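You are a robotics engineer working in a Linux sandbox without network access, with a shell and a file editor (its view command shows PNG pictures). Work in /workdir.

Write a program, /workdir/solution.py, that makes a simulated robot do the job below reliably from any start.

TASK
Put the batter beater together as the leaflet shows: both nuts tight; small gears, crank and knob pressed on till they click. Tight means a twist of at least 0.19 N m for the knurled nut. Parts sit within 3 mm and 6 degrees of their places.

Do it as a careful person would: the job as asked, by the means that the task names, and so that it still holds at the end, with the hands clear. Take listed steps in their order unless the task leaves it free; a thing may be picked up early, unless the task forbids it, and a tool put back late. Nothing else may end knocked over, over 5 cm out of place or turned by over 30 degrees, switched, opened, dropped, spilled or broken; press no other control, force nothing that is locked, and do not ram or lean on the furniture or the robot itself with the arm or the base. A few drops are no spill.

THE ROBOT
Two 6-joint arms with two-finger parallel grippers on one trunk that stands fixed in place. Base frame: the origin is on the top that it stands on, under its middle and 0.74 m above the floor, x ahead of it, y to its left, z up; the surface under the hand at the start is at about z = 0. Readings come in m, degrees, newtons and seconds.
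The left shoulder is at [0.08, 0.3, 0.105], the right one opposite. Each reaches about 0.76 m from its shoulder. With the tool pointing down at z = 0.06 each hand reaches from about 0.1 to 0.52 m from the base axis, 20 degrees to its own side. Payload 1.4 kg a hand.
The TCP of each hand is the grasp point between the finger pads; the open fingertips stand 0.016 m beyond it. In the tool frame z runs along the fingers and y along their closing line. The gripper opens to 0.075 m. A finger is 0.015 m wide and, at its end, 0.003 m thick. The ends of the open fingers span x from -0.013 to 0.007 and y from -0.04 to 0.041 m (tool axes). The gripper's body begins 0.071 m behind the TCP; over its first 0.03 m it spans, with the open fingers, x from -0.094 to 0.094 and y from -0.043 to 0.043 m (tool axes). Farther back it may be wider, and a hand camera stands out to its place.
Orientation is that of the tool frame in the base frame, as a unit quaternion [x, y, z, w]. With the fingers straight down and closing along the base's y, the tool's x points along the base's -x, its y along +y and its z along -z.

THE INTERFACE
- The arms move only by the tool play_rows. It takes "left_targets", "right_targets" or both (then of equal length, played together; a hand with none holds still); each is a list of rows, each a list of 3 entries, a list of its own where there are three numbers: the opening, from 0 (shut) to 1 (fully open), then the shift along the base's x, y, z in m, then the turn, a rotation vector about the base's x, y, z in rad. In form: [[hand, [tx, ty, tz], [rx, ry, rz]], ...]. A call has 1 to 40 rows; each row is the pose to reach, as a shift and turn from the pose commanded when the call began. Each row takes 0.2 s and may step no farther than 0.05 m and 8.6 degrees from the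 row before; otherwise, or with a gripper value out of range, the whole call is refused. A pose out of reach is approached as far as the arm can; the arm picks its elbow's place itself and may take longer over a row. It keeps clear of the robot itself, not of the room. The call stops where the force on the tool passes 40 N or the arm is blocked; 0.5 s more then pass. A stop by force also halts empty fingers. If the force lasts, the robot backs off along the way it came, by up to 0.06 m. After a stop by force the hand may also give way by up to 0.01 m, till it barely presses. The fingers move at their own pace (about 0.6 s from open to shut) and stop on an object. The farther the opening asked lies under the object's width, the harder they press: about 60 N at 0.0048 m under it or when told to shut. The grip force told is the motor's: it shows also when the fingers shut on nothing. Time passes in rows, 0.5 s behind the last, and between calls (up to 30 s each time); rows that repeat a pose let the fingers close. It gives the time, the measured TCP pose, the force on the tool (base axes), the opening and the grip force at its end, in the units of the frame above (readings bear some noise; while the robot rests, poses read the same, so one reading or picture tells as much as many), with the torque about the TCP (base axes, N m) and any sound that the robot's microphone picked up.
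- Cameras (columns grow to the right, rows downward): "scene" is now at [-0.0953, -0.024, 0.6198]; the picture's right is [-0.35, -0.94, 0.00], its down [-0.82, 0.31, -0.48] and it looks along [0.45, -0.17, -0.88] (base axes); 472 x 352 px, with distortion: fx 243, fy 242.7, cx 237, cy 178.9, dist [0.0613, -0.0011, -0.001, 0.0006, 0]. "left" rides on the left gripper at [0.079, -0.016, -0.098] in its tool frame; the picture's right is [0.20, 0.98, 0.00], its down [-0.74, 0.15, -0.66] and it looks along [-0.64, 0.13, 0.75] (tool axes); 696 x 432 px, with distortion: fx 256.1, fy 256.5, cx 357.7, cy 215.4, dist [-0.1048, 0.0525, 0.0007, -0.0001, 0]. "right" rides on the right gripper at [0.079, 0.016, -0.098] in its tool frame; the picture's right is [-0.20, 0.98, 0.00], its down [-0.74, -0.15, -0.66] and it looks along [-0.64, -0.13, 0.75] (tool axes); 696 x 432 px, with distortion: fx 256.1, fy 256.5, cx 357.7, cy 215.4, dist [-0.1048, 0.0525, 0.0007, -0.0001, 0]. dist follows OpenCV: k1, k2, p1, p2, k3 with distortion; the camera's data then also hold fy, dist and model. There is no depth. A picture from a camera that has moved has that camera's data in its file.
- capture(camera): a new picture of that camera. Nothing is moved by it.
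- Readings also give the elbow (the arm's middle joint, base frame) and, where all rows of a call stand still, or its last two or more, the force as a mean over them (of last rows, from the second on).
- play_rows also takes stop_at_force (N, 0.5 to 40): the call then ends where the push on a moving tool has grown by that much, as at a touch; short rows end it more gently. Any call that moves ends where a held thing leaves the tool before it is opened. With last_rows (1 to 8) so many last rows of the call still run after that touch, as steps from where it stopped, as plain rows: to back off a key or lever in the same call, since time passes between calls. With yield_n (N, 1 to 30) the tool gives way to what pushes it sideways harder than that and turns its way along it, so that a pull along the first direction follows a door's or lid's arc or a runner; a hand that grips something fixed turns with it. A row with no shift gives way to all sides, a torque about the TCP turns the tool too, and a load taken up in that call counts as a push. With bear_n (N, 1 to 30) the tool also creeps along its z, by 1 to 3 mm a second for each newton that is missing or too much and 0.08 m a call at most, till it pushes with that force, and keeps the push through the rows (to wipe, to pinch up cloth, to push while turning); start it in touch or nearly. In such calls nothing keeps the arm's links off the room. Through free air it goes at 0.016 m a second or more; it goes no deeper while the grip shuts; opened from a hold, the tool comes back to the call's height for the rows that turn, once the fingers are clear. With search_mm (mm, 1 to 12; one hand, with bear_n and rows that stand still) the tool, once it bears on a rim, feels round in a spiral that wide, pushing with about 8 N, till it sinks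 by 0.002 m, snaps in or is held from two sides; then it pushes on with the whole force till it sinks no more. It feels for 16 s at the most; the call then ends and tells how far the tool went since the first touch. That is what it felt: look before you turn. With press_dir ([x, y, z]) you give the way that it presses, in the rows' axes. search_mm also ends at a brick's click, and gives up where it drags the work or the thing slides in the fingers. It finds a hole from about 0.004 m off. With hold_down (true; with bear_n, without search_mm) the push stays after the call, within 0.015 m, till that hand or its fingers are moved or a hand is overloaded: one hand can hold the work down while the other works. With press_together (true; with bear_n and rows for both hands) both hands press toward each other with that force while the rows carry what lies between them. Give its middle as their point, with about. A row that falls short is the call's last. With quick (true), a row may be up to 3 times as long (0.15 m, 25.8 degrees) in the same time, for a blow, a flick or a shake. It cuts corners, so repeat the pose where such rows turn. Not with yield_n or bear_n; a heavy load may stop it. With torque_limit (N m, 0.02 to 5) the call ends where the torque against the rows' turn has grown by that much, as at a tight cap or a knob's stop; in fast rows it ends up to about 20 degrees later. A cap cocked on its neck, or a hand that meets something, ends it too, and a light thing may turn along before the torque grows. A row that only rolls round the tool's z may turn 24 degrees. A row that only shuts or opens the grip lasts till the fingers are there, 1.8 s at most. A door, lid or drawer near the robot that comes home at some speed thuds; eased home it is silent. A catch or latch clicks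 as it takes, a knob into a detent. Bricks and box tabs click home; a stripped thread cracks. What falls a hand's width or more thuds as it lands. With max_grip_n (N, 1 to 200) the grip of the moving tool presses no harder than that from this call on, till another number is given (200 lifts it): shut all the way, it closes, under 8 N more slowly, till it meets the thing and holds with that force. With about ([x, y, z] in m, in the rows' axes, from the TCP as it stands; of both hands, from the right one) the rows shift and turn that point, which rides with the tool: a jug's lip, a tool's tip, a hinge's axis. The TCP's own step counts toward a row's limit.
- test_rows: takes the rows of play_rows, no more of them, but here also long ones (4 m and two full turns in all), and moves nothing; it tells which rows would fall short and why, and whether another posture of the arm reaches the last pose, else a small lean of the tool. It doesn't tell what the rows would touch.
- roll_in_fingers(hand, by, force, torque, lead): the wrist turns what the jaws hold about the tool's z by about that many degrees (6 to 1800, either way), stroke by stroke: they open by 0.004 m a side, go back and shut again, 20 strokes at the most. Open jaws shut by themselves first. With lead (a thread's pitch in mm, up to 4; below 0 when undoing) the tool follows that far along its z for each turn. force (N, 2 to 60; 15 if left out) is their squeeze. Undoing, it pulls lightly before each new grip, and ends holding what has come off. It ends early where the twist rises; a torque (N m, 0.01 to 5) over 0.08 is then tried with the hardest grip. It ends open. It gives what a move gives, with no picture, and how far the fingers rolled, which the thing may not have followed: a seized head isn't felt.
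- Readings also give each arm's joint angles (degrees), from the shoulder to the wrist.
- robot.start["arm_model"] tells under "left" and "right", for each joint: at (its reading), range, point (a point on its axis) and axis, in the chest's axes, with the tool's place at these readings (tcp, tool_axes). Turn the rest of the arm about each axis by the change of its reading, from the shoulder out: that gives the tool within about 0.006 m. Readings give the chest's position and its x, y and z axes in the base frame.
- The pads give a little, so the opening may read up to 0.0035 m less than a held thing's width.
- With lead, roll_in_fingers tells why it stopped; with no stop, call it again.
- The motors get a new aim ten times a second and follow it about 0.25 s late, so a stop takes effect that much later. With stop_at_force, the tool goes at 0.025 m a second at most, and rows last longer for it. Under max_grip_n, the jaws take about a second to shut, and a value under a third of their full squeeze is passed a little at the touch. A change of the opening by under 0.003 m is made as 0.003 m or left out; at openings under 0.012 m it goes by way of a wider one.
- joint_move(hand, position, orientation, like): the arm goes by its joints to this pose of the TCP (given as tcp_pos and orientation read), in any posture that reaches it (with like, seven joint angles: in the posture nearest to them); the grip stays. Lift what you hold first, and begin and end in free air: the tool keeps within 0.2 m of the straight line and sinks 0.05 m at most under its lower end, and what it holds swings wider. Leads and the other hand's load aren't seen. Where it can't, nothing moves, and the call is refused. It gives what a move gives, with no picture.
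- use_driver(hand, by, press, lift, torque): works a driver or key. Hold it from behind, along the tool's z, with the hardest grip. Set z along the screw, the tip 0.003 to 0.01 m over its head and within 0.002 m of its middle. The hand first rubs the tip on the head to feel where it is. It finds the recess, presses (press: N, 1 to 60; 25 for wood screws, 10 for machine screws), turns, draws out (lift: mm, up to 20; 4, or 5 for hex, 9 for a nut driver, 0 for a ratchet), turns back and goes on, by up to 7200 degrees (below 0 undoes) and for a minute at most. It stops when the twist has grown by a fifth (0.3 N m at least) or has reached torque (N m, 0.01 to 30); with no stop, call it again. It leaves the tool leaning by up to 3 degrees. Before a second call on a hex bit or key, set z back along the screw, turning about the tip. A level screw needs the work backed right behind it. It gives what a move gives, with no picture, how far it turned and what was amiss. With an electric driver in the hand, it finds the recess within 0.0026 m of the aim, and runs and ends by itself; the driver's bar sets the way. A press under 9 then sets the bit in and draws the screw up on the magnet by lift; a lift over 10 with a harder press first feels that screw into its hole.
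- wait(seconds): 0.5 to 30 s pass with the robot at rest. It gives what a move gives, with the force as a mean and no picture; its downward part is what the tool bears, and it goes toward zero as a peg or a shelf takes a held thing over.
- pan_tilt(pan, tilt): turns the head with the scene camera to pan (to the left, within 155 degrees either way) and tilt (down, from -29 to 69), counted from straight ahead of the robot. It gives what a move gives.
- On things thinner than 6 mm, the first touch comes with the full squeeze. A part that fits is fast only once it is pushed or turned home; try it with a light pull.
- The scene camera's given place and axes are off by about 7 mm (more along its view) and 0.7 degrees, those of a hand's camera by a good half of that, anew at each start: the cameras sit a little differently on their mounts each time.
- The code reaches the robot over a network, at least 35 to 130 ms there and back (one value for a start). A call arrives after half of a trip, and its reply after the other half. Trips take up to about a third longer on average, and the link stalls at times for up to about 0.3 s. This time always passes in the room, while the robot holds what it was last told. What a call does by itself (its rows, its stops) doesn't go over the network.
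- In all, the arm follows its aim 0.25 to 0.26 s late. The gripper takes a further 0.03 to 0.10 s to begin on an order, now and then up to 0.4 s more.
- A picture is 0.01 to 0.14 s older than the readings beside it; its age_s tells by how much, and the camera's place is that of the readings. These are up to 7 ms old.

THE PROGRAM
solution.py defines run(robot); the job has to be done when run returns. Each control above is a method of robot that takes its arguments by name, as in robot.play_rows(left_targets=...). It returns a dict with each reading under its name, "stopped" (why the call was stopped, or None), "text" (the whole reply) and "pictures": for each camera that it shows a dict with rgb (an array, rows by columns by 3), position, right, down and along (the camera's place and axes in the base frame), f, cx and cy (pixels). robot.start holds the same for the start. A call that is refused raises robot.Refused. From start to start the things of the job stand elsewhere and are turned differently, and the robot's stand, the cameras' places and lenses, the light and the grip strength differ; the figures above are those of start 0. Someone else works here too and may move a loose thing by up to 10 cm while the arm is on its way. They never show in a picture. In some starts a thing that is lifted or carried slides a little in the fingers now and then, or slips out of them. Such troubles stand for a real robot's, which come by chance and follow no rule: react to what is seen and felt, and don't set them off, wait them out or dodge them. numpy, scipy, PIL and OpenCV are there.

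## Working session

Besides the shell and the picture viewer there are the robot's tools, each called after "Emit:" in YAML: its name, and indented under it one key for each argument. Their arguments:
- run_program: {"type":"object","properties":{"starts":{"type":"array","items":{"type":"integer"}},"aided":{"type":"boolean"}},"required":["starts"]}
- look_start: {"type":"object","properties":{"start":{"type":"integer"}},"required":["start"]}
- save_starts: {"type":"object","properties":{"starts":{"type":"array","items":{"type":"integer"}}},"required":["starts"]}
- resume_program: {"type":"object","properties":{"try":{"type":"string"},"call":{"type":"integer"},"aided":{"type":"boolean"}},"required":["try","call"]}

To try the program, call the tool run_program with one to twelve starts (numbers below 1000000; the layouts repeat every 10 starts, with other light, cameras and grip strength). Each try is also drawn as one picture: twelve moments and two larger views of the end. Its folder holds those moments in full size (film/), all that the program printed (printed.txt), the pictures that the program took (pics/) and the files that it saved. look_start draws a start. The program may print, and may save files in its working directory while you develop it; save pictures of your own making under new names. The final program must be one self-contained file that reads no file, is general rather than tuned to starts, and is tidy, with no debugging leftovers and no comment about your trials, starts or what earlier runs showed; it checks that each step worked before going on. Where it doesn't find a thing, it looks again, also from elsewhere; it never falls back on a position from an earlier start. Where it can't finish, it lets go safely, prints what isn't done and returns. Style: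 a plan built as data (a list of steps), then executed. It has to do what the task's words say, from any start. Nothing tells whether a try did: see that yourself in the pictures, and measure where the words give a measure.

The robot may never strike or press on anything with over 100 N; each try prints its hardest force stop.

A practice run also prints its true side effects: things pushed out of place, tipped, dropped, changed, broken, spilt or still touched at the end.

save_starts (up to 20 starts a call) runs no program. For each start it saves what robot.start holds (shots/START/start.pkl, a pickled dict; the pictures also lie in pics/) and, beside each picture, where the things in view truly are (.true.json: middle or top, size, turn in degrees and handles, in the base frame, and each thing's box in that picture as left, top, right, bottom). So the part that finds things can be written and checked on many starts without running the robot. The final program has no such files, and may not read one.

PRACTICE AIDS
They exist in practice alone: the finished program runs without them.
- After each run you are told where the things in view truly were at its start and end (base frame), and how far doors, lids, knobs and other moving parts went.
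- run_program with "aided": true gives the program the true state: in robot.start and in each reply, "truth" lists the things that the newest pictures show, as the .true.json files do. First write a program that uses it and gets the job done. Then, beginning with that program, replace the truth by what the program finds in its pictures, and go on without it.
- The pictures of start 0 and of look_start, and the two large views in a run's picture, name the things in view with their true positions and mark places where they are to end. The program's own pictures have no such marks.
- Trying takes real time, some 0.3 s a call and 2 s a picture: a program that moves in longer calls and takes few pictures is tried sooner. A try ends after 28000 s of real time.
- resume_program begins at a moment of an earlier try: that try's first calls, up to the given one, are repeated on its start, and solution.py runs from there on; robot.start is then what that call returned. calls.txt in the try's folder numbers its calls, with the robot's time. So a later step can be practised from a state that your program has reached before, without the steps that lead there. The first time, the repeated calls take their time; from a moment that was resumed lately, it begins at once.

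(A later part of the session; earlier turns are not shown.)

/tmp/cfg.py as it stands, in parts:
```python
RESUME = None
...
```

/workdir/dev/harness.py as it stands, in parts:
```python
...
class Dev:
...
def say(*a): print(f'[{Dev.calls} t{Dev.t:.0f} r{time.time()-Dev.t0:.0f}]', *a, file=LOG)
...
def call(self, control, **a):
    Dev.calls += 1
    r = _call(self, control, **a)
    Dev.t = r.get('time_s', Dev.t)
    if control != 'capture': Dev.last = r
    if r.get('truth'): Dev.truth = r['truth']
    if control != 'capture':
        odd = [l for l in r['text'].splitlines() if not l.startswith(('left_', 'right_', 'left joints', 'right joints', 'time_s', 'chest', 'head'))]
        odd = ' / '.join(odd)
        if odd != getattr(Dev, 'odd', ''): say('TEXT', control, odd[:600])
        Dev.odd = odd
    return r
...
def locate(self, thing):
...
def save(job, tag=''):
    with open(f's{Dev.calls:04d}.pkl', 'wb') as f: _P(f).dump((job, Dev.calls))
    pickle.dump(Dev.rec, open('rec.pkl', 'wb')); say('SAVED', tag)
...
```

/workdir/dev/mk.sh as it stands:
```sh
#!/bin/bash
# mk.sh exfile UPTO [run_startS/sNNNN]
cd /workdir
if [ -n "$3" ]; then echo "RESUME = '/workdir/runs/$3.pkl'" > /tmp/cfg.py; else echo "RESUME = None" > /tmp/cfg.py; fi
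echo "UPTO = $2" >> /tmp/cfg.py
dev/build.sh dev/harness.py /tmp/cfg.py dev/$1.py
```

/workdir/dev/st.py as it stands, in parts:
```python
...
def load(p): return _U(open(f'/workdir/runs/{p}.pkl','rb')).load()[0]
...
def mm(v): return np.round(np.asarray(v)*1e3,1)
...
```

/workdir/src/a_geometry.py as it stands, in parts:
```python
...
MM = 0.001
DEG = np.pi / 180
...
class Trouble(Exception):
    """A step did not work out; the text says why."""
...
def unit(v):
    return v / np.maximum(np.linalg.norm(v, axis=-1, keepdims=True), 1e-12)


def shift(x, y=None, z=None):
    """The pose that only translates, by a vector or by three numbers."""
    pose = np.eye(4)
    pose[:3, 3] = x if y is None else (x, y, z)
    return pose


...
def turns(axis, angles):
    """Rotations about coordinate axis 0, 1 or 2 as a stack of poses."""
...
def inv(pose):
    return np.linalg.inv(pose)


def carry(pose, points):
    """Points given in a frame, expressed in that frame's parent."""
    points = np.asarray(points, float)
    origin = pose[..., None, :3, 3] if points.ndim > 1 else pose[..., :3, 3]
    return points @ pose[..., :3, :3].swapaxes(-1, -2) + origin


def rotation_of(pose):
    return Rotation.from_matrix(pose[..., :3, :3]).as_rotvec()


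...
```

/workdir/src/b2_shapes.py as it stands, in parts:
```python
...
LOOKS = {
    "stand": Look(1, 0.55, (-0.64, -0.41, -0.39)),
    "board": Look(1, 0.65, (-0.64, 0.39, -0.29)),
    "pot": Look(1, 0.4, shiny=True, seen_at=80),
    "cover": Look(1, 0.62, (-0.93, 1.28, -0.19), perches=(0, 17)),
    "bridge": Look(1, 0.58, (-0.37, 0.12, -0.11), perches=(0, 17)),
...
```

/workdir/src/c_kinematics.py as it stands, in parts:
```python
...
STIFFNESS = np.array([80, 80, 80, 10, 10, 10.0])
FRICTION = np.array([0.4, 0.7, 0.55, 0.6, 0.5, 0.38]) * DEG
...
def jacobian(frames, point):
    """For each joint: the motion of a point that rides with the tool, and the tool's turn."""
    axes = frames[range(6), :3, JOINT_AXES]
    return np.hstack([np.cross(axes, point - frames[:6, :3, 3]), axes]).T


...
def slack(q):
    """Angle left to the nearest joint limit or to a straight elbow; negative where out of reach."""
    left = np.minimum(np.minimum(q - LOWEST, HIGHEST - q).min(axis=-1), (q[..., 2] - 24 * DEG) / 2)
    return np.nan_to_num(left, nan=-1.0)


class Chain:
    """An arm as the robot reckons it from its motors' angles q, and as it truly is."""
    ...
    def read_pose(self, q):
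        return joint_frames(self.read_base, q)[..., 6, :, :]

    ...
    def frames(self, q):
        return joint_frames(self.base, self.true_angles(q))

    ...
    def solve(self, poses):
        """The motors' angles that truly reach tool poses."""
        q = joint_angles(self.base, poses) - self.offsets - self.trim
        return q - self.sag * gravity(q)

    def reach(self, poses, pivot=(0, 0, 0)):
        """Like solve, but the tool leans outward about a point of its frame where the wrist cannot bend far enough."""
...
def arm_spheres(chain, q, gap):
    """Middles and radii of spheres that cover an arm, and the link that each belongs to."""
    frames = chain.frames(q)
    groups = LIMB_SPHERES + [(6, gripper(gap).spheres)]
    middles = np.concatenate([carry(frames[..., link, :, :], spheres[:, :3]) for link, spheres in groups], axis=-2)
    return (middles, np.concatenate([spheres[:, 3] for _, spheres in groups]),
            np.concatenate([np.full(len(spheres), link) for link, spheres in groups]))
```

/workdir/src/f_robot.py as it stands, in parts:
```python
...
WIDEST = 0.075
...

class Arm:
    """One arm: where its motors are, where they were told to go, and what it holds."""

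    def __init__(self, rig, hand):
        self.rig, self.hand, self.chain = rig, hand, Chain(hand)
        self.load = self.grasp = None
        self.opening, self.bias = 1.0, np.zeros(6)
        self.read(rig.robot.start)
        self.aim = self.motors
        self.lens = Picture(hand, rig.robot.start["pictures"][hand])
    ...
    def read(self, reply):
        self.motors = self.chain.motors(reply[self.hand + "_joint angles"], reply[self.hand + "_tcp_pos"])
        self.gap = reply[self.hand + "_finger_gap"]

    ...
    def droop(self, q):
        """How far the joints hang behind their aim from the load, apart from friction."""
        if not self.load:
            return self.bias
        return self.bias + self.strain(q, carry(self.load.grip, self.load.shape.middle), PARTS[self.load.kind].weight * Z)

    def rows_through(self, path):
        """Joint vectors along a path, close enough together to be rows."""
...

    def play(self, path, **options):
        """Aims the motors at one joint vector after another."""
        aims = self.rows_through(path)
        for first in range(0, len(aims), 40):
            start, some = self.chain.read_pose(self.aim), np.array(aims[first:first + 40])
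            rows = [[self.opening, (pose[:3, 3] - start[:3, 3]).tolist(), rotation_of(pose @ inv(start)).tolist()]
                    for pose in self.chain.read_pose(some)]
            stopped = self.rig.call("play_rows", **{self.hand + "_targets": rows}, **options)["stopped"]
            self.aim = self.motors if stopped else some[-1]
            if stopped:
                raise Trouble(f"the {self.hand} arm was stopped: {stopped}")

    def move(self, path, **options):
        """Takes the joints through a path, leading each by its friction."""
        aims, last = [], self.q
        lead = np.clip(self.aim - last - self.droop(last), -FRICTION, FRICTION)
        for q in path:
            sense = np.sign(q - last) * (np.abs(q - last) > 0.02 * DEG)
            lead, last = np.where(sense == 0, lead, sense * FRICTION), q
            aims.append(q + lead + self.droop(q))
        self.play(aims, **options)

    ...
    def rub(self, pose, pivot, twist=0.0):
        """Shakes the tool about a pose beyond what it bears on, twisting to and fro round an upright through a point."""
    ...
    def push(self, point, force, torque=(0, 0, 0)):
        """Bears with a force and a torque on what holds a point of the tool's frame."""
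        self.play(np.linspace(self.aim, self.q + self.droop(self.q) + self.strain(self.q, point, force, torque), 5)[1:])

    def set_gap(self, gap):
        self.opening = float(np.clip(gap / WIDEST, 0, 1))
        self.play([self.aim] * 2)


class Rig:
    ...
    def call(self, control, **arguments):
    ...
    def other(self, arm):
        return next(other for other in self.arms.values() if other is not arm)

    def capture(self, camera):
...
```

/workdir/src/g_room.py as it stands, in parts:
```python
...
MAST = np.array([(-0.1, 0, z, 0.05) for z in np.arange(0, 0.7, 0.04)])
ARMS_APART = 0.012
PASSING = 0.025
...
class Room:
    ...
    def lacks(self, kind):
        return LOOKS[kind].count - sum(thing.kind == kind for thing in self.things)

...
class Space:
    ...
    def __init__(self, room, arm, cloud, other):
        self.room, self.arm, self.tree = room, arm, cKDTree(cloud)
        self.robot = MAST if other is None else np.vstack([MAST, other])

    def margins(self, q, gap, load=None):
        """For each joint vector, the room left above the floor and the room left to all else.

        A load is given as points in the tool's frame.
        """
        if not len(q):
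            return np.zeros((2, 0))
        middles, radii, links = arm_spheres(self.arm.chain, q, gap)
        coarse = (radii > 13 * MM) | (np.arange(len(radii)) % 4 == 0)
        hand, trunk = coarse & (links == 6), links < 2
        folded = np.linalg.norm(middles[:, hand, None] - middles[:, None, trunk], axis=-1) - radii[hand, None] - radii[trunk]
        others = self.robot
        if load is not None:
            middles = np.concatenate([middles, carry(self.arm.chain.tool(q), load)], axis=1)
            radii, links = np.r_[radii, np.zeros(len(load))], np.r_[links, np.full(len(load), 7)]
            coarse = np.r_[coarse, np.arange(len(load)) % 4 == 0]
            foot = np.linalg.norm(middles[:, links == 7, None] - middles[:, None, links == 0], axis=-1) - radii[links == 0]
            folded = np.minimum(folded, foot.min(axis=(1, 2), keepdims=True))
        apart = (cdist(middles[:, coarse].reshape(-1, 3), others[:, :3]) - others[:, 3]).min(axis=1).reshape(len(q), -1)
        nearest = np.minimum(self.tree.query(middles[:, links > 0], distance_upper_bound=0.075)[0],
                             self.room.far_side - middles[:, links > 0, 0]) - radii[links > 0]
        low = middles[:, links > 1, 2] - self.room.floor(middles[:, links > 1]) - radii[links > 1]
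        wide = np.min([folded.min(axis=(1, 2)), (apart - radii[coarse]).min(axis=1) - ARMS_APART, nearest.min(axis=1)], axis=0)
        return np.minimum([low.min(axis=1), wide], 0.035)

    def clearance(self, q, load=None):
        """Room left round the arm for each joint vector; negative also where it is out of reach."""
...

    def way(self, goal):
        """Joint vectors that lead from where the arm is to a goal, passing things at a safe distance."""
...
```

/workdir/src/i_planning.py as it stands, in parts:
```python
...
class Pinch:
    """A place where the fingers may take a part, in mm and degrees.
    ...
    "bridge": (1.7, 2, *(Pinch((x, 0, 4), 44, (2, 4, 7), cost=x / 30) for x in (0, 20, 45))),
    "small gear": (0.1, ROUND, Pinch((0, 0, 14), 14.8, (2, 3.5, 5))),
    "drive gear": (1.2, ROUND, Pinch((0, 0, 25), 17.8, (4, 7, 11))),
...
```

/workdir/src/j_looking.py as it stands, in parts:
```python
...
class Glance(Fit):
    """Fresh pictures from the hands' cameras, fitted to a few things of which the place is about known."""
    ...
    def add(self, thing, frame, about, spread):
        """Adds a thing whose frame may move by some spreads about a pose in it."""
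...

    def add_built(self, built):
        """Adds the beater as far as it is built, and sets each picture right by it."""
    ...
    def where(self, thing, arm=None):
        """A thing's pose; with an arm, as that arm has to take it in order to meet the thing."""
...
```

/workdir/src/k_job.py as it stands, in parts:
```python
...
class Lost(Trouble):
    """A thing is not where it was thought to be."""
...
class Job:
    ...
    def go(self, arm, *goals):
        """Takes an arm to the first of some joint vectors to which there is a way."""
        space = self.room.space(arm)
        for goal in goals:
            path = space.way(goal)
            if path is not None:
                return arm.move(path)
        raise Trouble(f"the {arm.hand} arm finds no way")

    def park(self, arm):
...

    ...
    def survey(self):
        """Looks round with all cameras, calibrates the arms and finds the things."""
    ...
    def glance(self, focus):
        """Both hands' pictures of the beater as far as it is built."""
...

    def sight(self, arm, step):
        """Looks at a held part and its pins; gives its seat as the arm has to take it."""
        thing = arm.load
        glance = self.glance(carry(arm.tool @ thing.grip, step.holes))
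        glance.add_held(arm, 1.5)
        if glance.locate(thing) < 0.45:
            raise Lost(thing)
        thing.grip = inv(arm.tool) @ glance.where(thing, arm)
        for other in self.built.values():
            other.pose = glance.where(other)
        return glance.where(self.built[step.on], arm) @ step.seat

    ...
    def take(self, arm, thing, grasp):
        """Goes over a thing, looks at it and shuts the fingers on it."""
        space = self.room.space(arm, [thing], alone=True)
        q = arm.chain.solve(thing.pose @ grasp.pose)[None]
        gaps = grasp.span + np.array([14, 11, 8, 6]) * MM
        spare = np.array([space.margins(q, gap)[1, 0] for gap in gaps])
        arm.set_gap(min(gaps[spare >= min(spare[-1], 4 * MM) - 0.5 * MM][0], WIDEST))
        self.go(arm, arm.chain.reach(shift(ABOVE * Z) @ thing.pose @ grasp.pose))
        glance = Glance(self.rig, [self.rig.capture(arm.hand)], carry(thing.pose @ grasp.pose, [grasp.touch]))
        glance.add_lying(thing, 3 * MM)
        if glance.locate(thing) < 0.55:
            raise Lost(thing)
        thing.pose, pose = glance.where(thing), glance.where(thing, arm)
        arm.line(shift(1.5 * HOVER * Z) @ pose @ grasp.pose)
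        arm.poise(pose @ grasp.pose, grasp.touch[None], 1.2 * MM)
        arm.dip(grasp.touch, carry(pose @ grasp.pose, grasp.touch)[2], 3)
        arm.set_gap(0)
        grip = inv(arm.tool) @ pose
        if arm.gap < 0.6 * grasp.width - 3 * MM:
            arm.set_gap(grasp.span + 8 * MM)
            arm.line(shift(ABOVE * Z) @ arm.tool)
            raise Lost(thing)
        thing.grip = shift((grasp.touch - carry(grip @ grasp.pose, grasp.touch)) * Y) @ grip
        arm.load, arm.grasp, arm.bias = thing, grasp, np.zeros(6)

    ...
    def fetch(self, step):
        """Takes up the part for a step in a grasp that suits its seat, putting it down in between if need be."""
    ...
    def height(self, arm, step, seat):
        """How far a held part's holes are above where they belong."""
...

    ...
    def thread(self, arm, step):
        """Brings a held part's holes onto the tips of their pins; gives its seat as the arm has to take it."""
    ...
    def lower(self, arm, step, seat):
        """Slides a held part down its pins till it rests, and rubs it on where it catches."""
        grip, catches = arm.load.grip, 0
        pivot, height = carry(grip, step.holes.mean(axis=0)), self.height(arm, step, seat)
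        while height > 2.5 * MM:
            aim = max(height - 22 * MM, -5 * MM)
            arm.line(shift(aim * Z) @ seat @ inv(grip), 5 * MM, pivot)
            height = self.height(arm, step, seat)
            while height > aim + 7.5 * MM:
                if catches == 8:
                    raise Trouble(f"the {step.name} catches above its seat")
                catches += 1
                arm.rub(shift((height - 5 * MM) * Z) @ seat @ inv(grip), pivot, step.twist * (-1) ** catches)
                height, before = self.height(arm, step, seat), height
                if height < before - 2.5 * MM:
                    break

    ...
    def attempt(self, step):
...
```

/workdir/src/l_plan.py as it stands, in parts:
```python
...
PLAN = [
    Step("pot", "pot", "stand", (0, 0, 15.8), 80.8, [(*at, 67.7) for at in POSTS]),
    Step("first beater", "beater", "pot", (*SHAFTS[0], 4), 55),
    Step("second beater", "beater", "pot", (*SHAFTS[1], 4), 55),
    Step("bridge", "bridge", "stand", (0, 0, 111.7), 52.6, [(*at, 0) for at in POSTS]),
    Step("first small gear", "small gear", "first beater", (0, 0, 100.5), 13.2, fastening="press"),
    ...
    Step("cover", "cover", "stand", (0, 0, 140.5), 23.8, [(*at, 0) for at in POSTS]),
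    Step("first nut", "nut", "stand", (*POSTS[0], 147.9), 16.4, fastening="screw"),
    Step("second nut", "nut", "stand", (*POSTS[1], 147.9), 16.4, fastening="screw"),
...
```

```bash
cd /workdir; cat > dev/selfc.py <<'E'
import sys,re; sys.path.insert(0,'/workdir/dev')
from st import *
D=pickle.load(open('/workdir/runs/019_start1/data.pkl','rb')); L,R=Chain('left'),Chain('right')
B=[]; free=[]
for la,lm,gap,qs,text in D:
    m=re.search(r'\(row (\d+): the arm would meet the other arm',text)
    if not m:
        if 'every row' in text: free.append((lm,gap,qs[10:]))
        continue
    k=int(m.group(1))-1
    if k<11: continue
    B.append((lm,gap,(qs[k]+qs[k-1])/2)); free.append((lm,gap,qs[10:k]))
def model(lm,gap,q):
    m,r,l=arm_spheres(R,q,.075); m2,r2,l2=arm_spheres(L,lm,gap); d=cdist(m,m2)-r[:,None]-r2; i,j=np.unravel_index(d.argmin(),d.shape)
    return d.min(),l[i],l2[j],carry(inv(R.frames(q)[l[i]]),m[i]),carry(inv(L.frames(lm)[l2[j]]),m2[j])
if __name__=='__main__':
    o=[model(*b) for b in B]; d=np.array([x[0] for x in o]); print(len(B),mm(np.percentile(d,[0,10,25,50,75,90,97,100])))
    for k in np.argsort(-d)[:14]: print(mm(d[k]),o[k][1],o[k][2],mm(o[k][3]),mm(o[k][4]))
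E
python3 dev/selfc.py
```

```text
97 [-18.8 -11.1  -6.7   2.6  11.9  34.8  64.5 106.8]
106.8 6 6 [-53.1  50.9 -49. ] [  80.  -16. -104.]
90.2 6 6 [-77.   -8.7 -85. ] [  2.7 -38.3  14.6]
67.1 6 6 [-77. -26. -85.] [ -4.8 -38.3  14.6]
64.2 6 6 [-53.1 -49.7 -49. ] [-10. -26. -85.]
50.8 6 6 [ -44.   -0. -164.] [-53.1 -22.2 -49. ]
47.4 6 6 [ -4.   50.9 -49. ] [-77.  26. -85.]
40.2 3 6 [ 1. -0.  6.] [-4.8 11.9 14.6]
39.9 6 6 [ -44.    0. -164.] [  4.6 -38.3  14.6]
38.4 6 6 [ -44.    0. -136.] [-77.  26. -85.]
35.5 6 6 [ -44.    0. -164.] [-77.   -8.7 -85. ]
34.3 6 6 [-77.    8.7 -85. ] [ -1.9 -19.3 -37. ]
32.3 3 6 [ 1.  0. 74.] [-77.    8.7 -85. ]
29.0 3 6 [24.  0. 74.] [ -44.    0. -164.]
23.2 6 6 [ -44.    0. -164.] [-77. -26. -85.]
```

```bash
cd /workdir; cat > /tmp/a.py <<'E'
import sys; sys.path.insert(0,'/workdir/dev')
from selfc import *
def pts(ch,q):
    f=ch.frames(q); P=f[...,:3,3]
    return np.stack([P[...,1,:],P[...,2,:],P[...,3,:],P[...,4,:],P[...,6,:]],-2)
def segs(P,n=12):
    t=np.linspace(0,1,n)[:,None]; return P[:-1,None]*(1-t)+P[1:,None]*t
rows=[]
for lm,gap,q in B:
    a,b=segs(pts(R,q)),segs(pts(L,lm))
    d=np.array([[cdist(x,y).min() for y in b] for x in a]); i,j=np.unravel_index(d.argmin(),d.shape)
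    c=cdist(a[i],b[j]); u,v=np.unravel_index(c.argmin(),c.shape)
    rows.append((d.min(),i,j,u,v,model(lm,gap,q)[0],gap))
rows=np.array(rows)
for i in range(4):
    for j in range(4):
        s=rows[(rows[:,1]==i)&(rows[:,2]==j)]
        if len(s): print(i,j,np.sort(mm(s[:,0])).astype(int))
fr=[]
for lm,gap,qs in free:
    b=segs(pts(L,lm)); 
    best=min(((min(cdist(x,y).min() for x in segs(pts(R,q))[2:] for y in b[2:]))) for q in qs[::-1][:12:3]) if len(qs) else 9
    fr.append(best)
print('free',mm(np.percentile(fr,[0,5,10,25,50])))
for r in rows[np.argsort(-rows[:,5])[:10]]: print(mm(r[[0,5,6]]),r[1:5])
E
python3 /tmp/a.py
```

```text
1 3 [67]
2 3 [ 43  49  51  54  61  62  65  65  70  72  74  77  77  78  78  83  90  96 100 100 102 103 103 106 106 108 112 113 115 116 123 124 128 136 145 148 150 158]
3 0 [ 75  78  86  96 137 156]
3 1 [ 66  77 151]
3 2 [121 125 161]
3 3 [ 41  41  48  48  53  53  58  59  61  61  62  65  66  68  68  69  71  73  75  76  81  84  93  96  98  98 100 100 102 103 107 108 108 109 114 117 119 123 127 128 137 138 153 156 158 173]
free [ 2.4 27.7 37.7 58.6 79.7]
[156.6 106.8  19.9] [ 3.  3. 11. 11.]
[173.6  90.2  75. ] [ 3.  3.  9. 11.]
[137.7  67.1  75. ] [ 3.  3. 11. 11.]
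[153.5  64.2  19.9] [ 3.  3. 11.  9.]
[138.3  50.8  19.9] [ 3.  3.  3. 11.]
[161.2  47.4  19.9] [ 3.  2.  6. 11.]
[100.4  40.2  19.9] [ 2.  3.  3. 11.]
[108.3  39.9  75. ] [ 3.  3.  2. 11.]
[150.8  38.4  19.9] [ 2.  3. 11.  3.]
[145.7  35.5  19.9] [ 2.  3. 11.  3.]
```

```bash
cd /workdir; cat > /tmp/a.py <<'E'
import sys; sys.path.insert(0,'/workdir/dev')
from selfc import *
out=[]
for la,lm,gap,qs,text in D:
    m=re.search(r'short: row ([\d, ]+) \(row (\d+): the arm would meet the other arm',text)
    if not m: continue
    k=int(m.group(2))-1; rows=[int(x) for x in m.group(1).split(',')]
    d=model(lm,gap,qs[k])[0]
    out.append((d,k+1,len(rows),rows[-1],[int(mm(model(lm,gap,q)[0])) for q in qs[k::3]],re.search('short by[^;)]*',text).group(0)))
for o in sorted(out,key=lambda o:-o[0])[:22]: print(mm(o[0]),*o[1:])
print(len(out), sum('every' in d[-1] for d in D), set(re.sub(r'[\d.,\[\]-]+ ?','',d[-1])[:110] for d in D))
E
python3 /tmp/a.py
```

```text
105.1 15 1 15 [105, 92, 79, 65, 51, 37, 23, 9, -5] short by 0.003 m and 265.0 degrees
85.5 16 13 40 [85, 57, 38, 40, 52, 38, 35, 25, -15] short by 0.01 m and 263.0 degrees
63.1 19 4 40 [63, 37, 9, -12, -9, 4, 17, -9] short by 0.007 m and 268.0 degrees
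61.9 25 1 25 [61, 48, 37, 19, 3, -15] short by 0.005 m and 272.0 degrees
47.9 25 16 40 [47, 32, 19, 11, 2, -9] short by 0.008 m and 1.0 degrees
46.6 31 10 40 [46, 35, 18, 3] short by 0.008 m and 1.0 degrees
38.4 28 13 40 [38, 29, 23, 7, -6] short by 0.008 m and 1.0 degrees
36.9 33 3 40 [36, 18, 2] short by 0.005 m and 272.0 degrees
36.3 34 7 40 [36, 22, -6] short by 0.013 m and 2.0 degrees
36.2 32 9 40 [36, 23, 9] short by 0.005 m and 1.0 degrees
33.4 30 11 40 [33, 21, 10, -3] short by 0.006 m and 1.0 degrees
30.3 33 8 40 [30, 17, 6] short by 0.008 m and 1.0 degrees
26.3 35 6 40 [26, 10] short by 0.011 m and 1.0 degrees
20.8 35 6 40 [20, 7] short by 0.006 m and 0.0 degrees
20.2 29 12 40 [20, 7, 1, 3] short by 0.006 m and 1.0 degrees
18.9 32 9 40 [18, 2, -7] short by 0.007 m and 1.0 degrees
17.4 32 9 40 [17, 16, 0] short by 0.014 m and 1.0 degrees
16.5 34 7 40 [16, 4, -6] short by 0.007 m and 1.0 degrees
15.3 31 1 31 [15, 8, 5, -6] short by 0.009 m and 304.0 degrees
14.9 31 10 40 [14, 3, -4, -5] short by 0.006 m and 1.0 degrees
14.7 36 5 40 [14, -1] short by 0.009 m and 1.0 degrees
14.6 36 5 40 [14, 1] short by 0.011 m and 2.0 degrees
97 221 {'right hand would fall short: row (row : the arm would meet the other arm; short by m and degrees; another post', 'right hand would fall short: row (row : the arm is stretched; short by m and degrees; another posture of the a', 'every row is in reach', 'right hand would fall short: row (row : the arm is stretched; short by m and degrees; no clear posture reaches', "right hand would fall short: row (row : the arm can't take that pose from this posture; short by m and degrees", 'right hand would fall short: row (row : joint at its end (is at the shoulder); short by m and degrees; another', 'right hand would fall short: row (row : the arm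 would meet the other arm; short by m and degrees; no clear pos', 'right hand would fall short: row (row : joint at its end (is at the shoulder); short by m and degrees; no clea'}
```

```bash
cd /workdir; cat > /tmp/a.py <<'E'
import sys; sys.path.insert(0,'/workdir/dev')
from selfc import *
from scipy.optimize import least_squares
B=[];F=[]
for la,lm,gap,qs,text in D:
    m=re.search(r'\(row (\d+): the arm would meet the other arm; short by ([\d.]+) m and ([\d.]+)',text)
    if m and float(m.group(3))<20 and int(m.group(1))>11:
        k=int(m.group(1))-1; B.append((lm,(qs[k]+qs[k-1])/2)); F+=[(lm,q) for q in qs[10:k-1][::-4][:3]]
    elif 'every row' in text: F+=[(lm,q) for q in qs[::-4][:4]]
B.append((np.array([-51.28,27.3,57.53,69.24,17.79,34.8])*DEG,np.array([30.93,-15.92,115.7,84.13,10.47,70.6])*DEG))
B.append((np.array([59.36,-35.33,104.84,74.98,-0.47,-0.21])*DEG,np.array([76.9,11.4,62.4,27.49,5,45])*DEG))
print(len(B),len(F))
A=np.array(B+F); fl,fr=L.frames(A[:,0]),R.frames(A[:,1]); n=len(B)
def dist(p,links,full=False):
    p=p.reshape(-1,4)*MM
    a=np.stack([carry(fl[:,l],s[:3]) for l,s in zip(links,p)],1); b=np.stack([carry(fr[:,l],s[:3]) for l,s in zip(links,p)],1)
    d=np.linalg.norm(a[:,:,None]-b[:,None],axis=-1)-p[:,3,None]-p[:,3]
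    return d.reshape(len(A),-1) if full else d.reshape(len(A),-1).min(1)
rng=np.random.default_rng(0); best=None
links=[6]*5+[3]+[2]*5+[1]*4
p0=np.array([[-44,0,-90,50],[-44,0,-160,40],[-30,0,-30,25],[80,0,-105,20],[0,0,0,15],[0,0,30,40]]+[[-60,0,z,40] for z in (0,60,120,180,245)]+[[0,0,z,40] for z in (80,140,200,264)],float)
for t in range(12):
    s=(p0+rng.standard_normal(p0.shape)*[10,0,10,5]*(np.array(links)>2)[:,None]).ravel()
    w=np.tile([1,10,1,1],len(p0))*np.repeat(np.where(np.array(links)>2,.03,.1),4)
    def res(p):
        d=dist(p,links)/MM; return np.r_[d[:n],np.minimum(d[n:],0)*.6,w*(p-p0.ravel())]
    r=least_squares(res,s,loss='soft_l1',f_scale=3,max_nfev=60)
    if best is None or r.cost<best.cost: best=r
d=dist(best.x,links)/MM; print(best.cost); print(np.c_[links,best.x.reshape(-1,4)].round()); print(np.percentile(d[:n],[0,5,25,50,75,95,100]),np.percentile(d[n:],[0,1,5]),d[n-2:n])
E
python3 /tmp/a.py
```

```text
89 1145
1570.2052628165466
[[   6.  -46.    1. -101.   53.]
 [   6.  -50.    6. -194.   37.]
 [   6.  -10.   20.   -3.   -1.]
 [   6.   73.   12. -108.   22.]
 [   6.   -3.  -48.    4.   -3.]
 [   3.  -52.   -5.   51.   53.]
 [   2.  -60.   -0.    2.   76.]
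 [   2.  -31.   -0.   73.   59.]
 [   2.  -60.    0.  120.   40.]
 [   2.  -60.   -0.  180.   40.]
 [   2.  -47.    1.  228.   66.]
 [   1.    0.   -0.   80.   40.]
 [   1.    0.    0.  141.   40.]
 [   1.   25.   -0.  207.   64.]
 [   1.   -0.   -0.  264.   40.]]
[-19.12 -12.53  -1.65   0.79   7.26  15.99  25.37] [-19.48  -9.44   3.39] [24.89  0.26]
```

```bash
cd /workdir; python3 - <<'E'
p='src/f_robot.py'; s=open(p).read()
a=s.index('    def play(self'); b=s.index('    def move(self')
s=s[:a]+'''    def targets(self, aims):
        """The robot's rows for some joint vectors, as the argument that names this hand."""
        start, rows, swing = self.chain.read_pose(self.aim), [], np.zeros(3)
        for pose in self.chain.read_pose(np.array(aims)):
            short = rotation_of(pose @ inv(start))
            swing = min(short, short - 2 * np.pi * unit(short), key=lambda vector: np.linalg.norm(vector - swing))
            rows.append([self.opening, (pose[:3, 3] - start[:3, 3]).tolist(), swing.tolist()])
        return {self.hand + "_targets": rows}

    def follows(self, path):
        """Whether the robot, which keeps its arms well apart, would go along a path."""
        aims = self.rows_through(path)
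        return "short" not in self.rig.call("test_rows", **self.targets(aims[::-1 - len(aims) // 40][::-1]))["text"]

    def play(self, path, **options):
        """Aims the motors at one joint vector after another."""
        aims = self.rows_through(path)
        while aims:
            swings = rotation_of(self.chain.read_pose(np.array(aims[:40])) @ inv(self.chain.read_pose(self.aim)))
            count = 40 if np.linalg.norm(swings, axis=1).max() < 165 * DEG else 20
            some, aims = aims[:count], aims[count:]
            reply = self.rig.call("play_rows", **self.targets(some), **options)
            if reply["stopped"]:
                self.aim = self.motors
                raise Stopped(f"the {self.hand} arm was stopped: {reply['stopped']}")
            if "out of reach" in reply["text"]:
                self.aim = self.motors + self.droop(self.motors) + FRICTION * np.sign(some[-1] - self.motors)
                raise Trouble(f"the {self.hand} arm fell short")
            self.aim = some[-1]

'''+s[b:]
s=s.replace('''class Arm:
''','''class Stopped(Trouble):
    """A move ended early on a force or a torque."""


class Arm:
''')
s=s.replace('''    def set_gap(self, gap):
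        self.opening = float(np.clip(gap / WIDEST, 0, 1))
        self.play([self.aim] * 2)
''','''    def set_gap(self, gap, **options):
        self.opening = float(np.clip(gap / WIDEST, 0, 1))
        self.play([self.aim] * 2, **options)
''')
open(p,'w').write(s)

p='src/g_room.py'; s=open(p).read()
s=s.replace('ARMS_APART = 0.012','ARMS_APART = 0.025')
s=s.replace('''        self.robot = MAST if other is None else np.vstack([MAST, other])
''','''        self.robot, self.apart = MAST if other is None else np.vstack([MAST, other]), ARMS_APART
''').replace('.min(axis=1) - ARMS_APART,','.min(axis=1) - self.apart,')
open(p,'w').write(s)

p='src/i_planning.py'; s=open(p).read()
s=s.replace('Pinch((0, 0, 14), 14.8, (2, 3.5, 5))','Pinch((0, 0, 14.2), 14.8, (2, 3.5))')
open(p,'w').write(s)

p='src/k_job.py'; s=open(p).read()
s=s.replace('''        for goal in goals:
            path = space.way(goal)
            if path is not None:
                return arm.move(path)
''','''        for space.apart, goal in itertools.product(ARMS_APART * np.arange(1, 4), goals):
            path = space.way(goal)
            if path is not None and arm.follows(path):
                return arm.move(path)
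''')
s=s.replace('''        if glance.locate(thing) < 0.45:
            raise Lost(thing)
''','''        if glance.locate(thing) < 0.2:
            raise Lost(thing)
''')
s=s.replace('if arm.gap < 0.6 * grasp.width - 3 * MM:','if not -4 * MM < arm.gap - grasp.width < 2.5 * MM:')
s=s.replace('''                if catches == 8:
                    raise Trouble(f"the {step.name} catches above its seat")
                catches += 1
                arm.rub(shift((height - 5 * MM) * Z) @ seat @ inv(grip), pivot, step.twist * (-1) ** catches)
''','''                if catches == 6:
                    return
                catches += 1
                depth = (5 if step.twist else 3 + 2.5 * catches) * MM
                arm.rub(shift((height - depth) * Z) @ seat @ inv(grip), pivot, step.twist * (-1) ** catches)
''')
open(p,'w').write(s)
p='src/l_plan.py'; s=open(p).read()
s=s.replace('16.4, fastening="screw")','16.4, fastening="screw", bite=0.5)')
open(p,'w').write(s)
p='dev/harness.py'; s=open(p).read()
s=s.replace("    if control != 'capture':\n        odd","    if control == 'test_rows' and 'short' in r['text']: say('TEST', r['text'][:150])\n    if control not in ('capture', 'test_rows'):\n        odd").replace("if control != 'capture': Dev.last = r","if control not in ('capture', 'test_rows'): Dev.last = r")
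open(p,'w').write(s)
E
cat > dev/ex13.py <<'E'
def nuts(): return ' '.join(f"{np.array(t['centre'])*1e3} y{t.get('yaw')} t{t.get('tilt')}" for t in Dev.truth if ('nut' in t['name'] and t['centre'][2] > .1) or 'stand' in t['name'])
def wrench(arm, point):
    fr = arm.chain.frames(arm.q); J = jacobian(fr, carry(fr[6], point))
    return np.linalg.solve(J.T, STIFFNESS * (arm.aim - arm.motors - arm.droop(arm.q)))
def screw(job, arm, step, seat):
    thing = arm.load; grip = thing.grip; pivot = carry(grip, np.zeros(3))
    job.park(job.rig.other(arm)); save(job, 'nut on tip')
    space = job.room.space(arm); angles = np.arange(0, 211, 15) * DEG
    h = job.height(arm, step, seat)
    for z in (h, 0):
        q = arm.chain.solve(shift(z * Z) @ seat @ turns(2, -angles) @ inv(grip)); say('slack', slack(q) / DEG, 'clear', mm(space.clearance(q)))
        ok = (slack(q) > 0) & (space.clearance(q) > 2 * MM); angles = angles[:max(4, np.argmin(np.r_[ok, 0]))]
    say('stroke', angles[-1] / DEG)
    path = lambda z: arm.chain.reach(shift(z * Z) @ seat @ turns(2, -angles) @ inv(grip), pivot)
    tight = 0
    for k in range(45):
        try: arm.move(path(h - (4 if k < 2 else 0) * MM), torque_limit=0.2)
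        except Stopped: tight += 1
        turned = -rotation_of(inv(seat) @ arm.tool @ grip)[2] / DEG
        say(f'stroke {k} turned {turned:.0f} h {mm(carry(arm.tool, pivot)[2] - seat[2,3])} W {wrench(arm, pivot)} M {Dev.last[arm.hand+"_moment"]} gap {mm(arm.gap)} grip {Dev.last[arm.hand+"_grip_force"]}', nuts())
        if k == 0:
            arm.push(pivot, 5 * Z); job.height(arm, step, seat); arm.push(pivot, -2 * Z); job.height(arm, step, seat)
        arm.load = None
        if tight == 2: break
        arm.set_gap(.033); p = path(h); arm.move(p[:1 + int(max(turned, 0) / 15)][::-1])
        if k % 3 == 0 or k < 3:
            g = Glance(job.rig, [job.rig.capture(arm.hand)], carry(seat, step.holes)); g.add_built(list(job.built.values()))
            g.add(thing, g.frames[job.built['stand']] + [step.seat @ shift(h * Z)], np.eye(4), [.4 * MM, .4 * MM, 2 * MM, DEG, DEG, 0]); g.locate(thing)
            seat = g.where(job.built['stand'], arm) @ step.seat; h = g.where(thing, arm)[2, 3] - seat[2, 3]; say('seen h', mm(h), nuts())
        arm.set_gap(0, max_grip_n=15)
    save(job, 'run down')
    arm.set_gap(0, max_grip_n=200)
    for tq in (.1, .2, .3, .4, .5, .65, .8, 1, 1.3, 1.6):
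        t0 = arm.tool; arm.push(pivot, np.zeros(3), -tq * Z); job.rig.capture(arm.hand)
        say(f'torque {tq} turned {rotation_of(arm.tool @ inv(t0))/DEG} W {wrench(arm, pivot)}', nuts())
def run(robot):
    job = start(robot, RESUME)
    try:
        if RESUME is None: job.survey(); save(job, 'survey'); say('lacks', [k for k in LOOKS if job.room.lacks(k)])
        for step in PLAN[:10]:
            if step.name not in job.built: say('STEP', step.name); job.attempt(step); save(job, step.name)
        step = PLAN[10]; say('STEP', step.name)
        arm = job.fetch(step); seat = job.thread(arm, step); say(nuts()); screw(job, arm, step, seat)
    except Exception:
        say(traceback.format_exc()); save(job); print('failed')
E
grep SAVED runs/018_start1/log.txt | tail -3; python3 - <<'E'
import pickle,sys
sys.path.insert(0,'/workdir/dev')
E
dev/mk.sh ex13 0 018_start1/s0320
```

```text
[291 t626 r1036] SAVED first sleeve
[320 t690 r1118] SAVED second sleeve
[385 t857 r1371] SAVED 
```

Emit:
resume_program:
  try: "018_start1"
  call: 320
  aided: true

```text
start 1: the program ran to its end; ended at 1171 s after 284 calls; force stops 0; side effects: bb nut0 is still touched; picture: runs/020_start1/film.png
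truly, at the start (base frame, m): beater stand middle [0.319, -0.069, 0.082], turned -88.0 degrees; beating pot middle [0.271, 0.236, 0.043], turned -119.0 degrees; gear bridge middle [0.432, 0.155, 0.029], turned -90.0 degrees; drive gear middle [0.488, -0.143, 0.023], turned -82.0 degrees; gear cover middle [0.508, 0.155, 0.021], turned -90.0 degrees; wire beater middle [0.359, -0.479, 0.057], turned -35.0 degrees; spacer sleeve middle [0.496, -0.01, 0.011], turned -13.0 degrees; wire beater middle [0.49, -0.48, 0.057], turned -90.0 degrees; spacer sleeve middle [0.461, -0.022, 0.011], turned 178.0 degrees; crank arm middle [0.299, -0.283, 0.017], turned 18.0 degrees; crank knob middle [0.273, -0.392, 0.02], turned 3.0 degrees; small gear middle [0.193, -0.224, 0.009], turned 82.0 degrees; knurled nut middle [0.431, -0.487, 0.006], turned 161.0 degrees; small gear middle [0.154, -0.032, 0.009], turned -40.0 degrees; knurled nut middle [0.202, -0.364, 0.006], turned 43.0 degrees; short divider middle [0.288, -0.602, 0.051], turned 0.0 degrees
truly, at the end (base frame, m): beater stand middle [0.319, -0.069, 0.082], turned -88.0 degrees; beating pot middle [0.32, -0.069, 0.059], turned -88.0 degrees; gear bridge middle [0.319, -0.069, 0.123], turned -88.0 degrees; drive gear middle [0.319, -0.069, 0.142], turned -77.0 degrees; gear cover middle [0.319, -0.069, 0.144], turned -87.0 degrees; wire beater middle [0.321, -0.101, 0.077], turned 31.0 degrees; spacer sleeve middle [0.315, 0.022, 0.13], turned -24.0 degrees; wire beater middle [0.319, -0.037, 0.077], turned -41.0 degrees; spacer sleeve middle [0.322, -0.161, 0.13], turned 123.0 degrees; crank arm middle [0.299, -0.283, 0.017], turned 18.0 degrees; crank knob middle [0.273, -0.392, 0.02], turned 3.0 degrees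; small gear middle [0.319, -0.037, 0.13], turned 20.0 degrees; knurled nut middle [0.323, -0.161, 0.154], turned 56.0 degrees; small gear middle [0.321, -0.101, 0.13], turned -98.0 degrees; knurled nut middle [0.202, -0.364, 0.006], turned 43.0 degrees; beater parts board middle [0.373, -0.318, 0.018], turned -90.0 degrees
```

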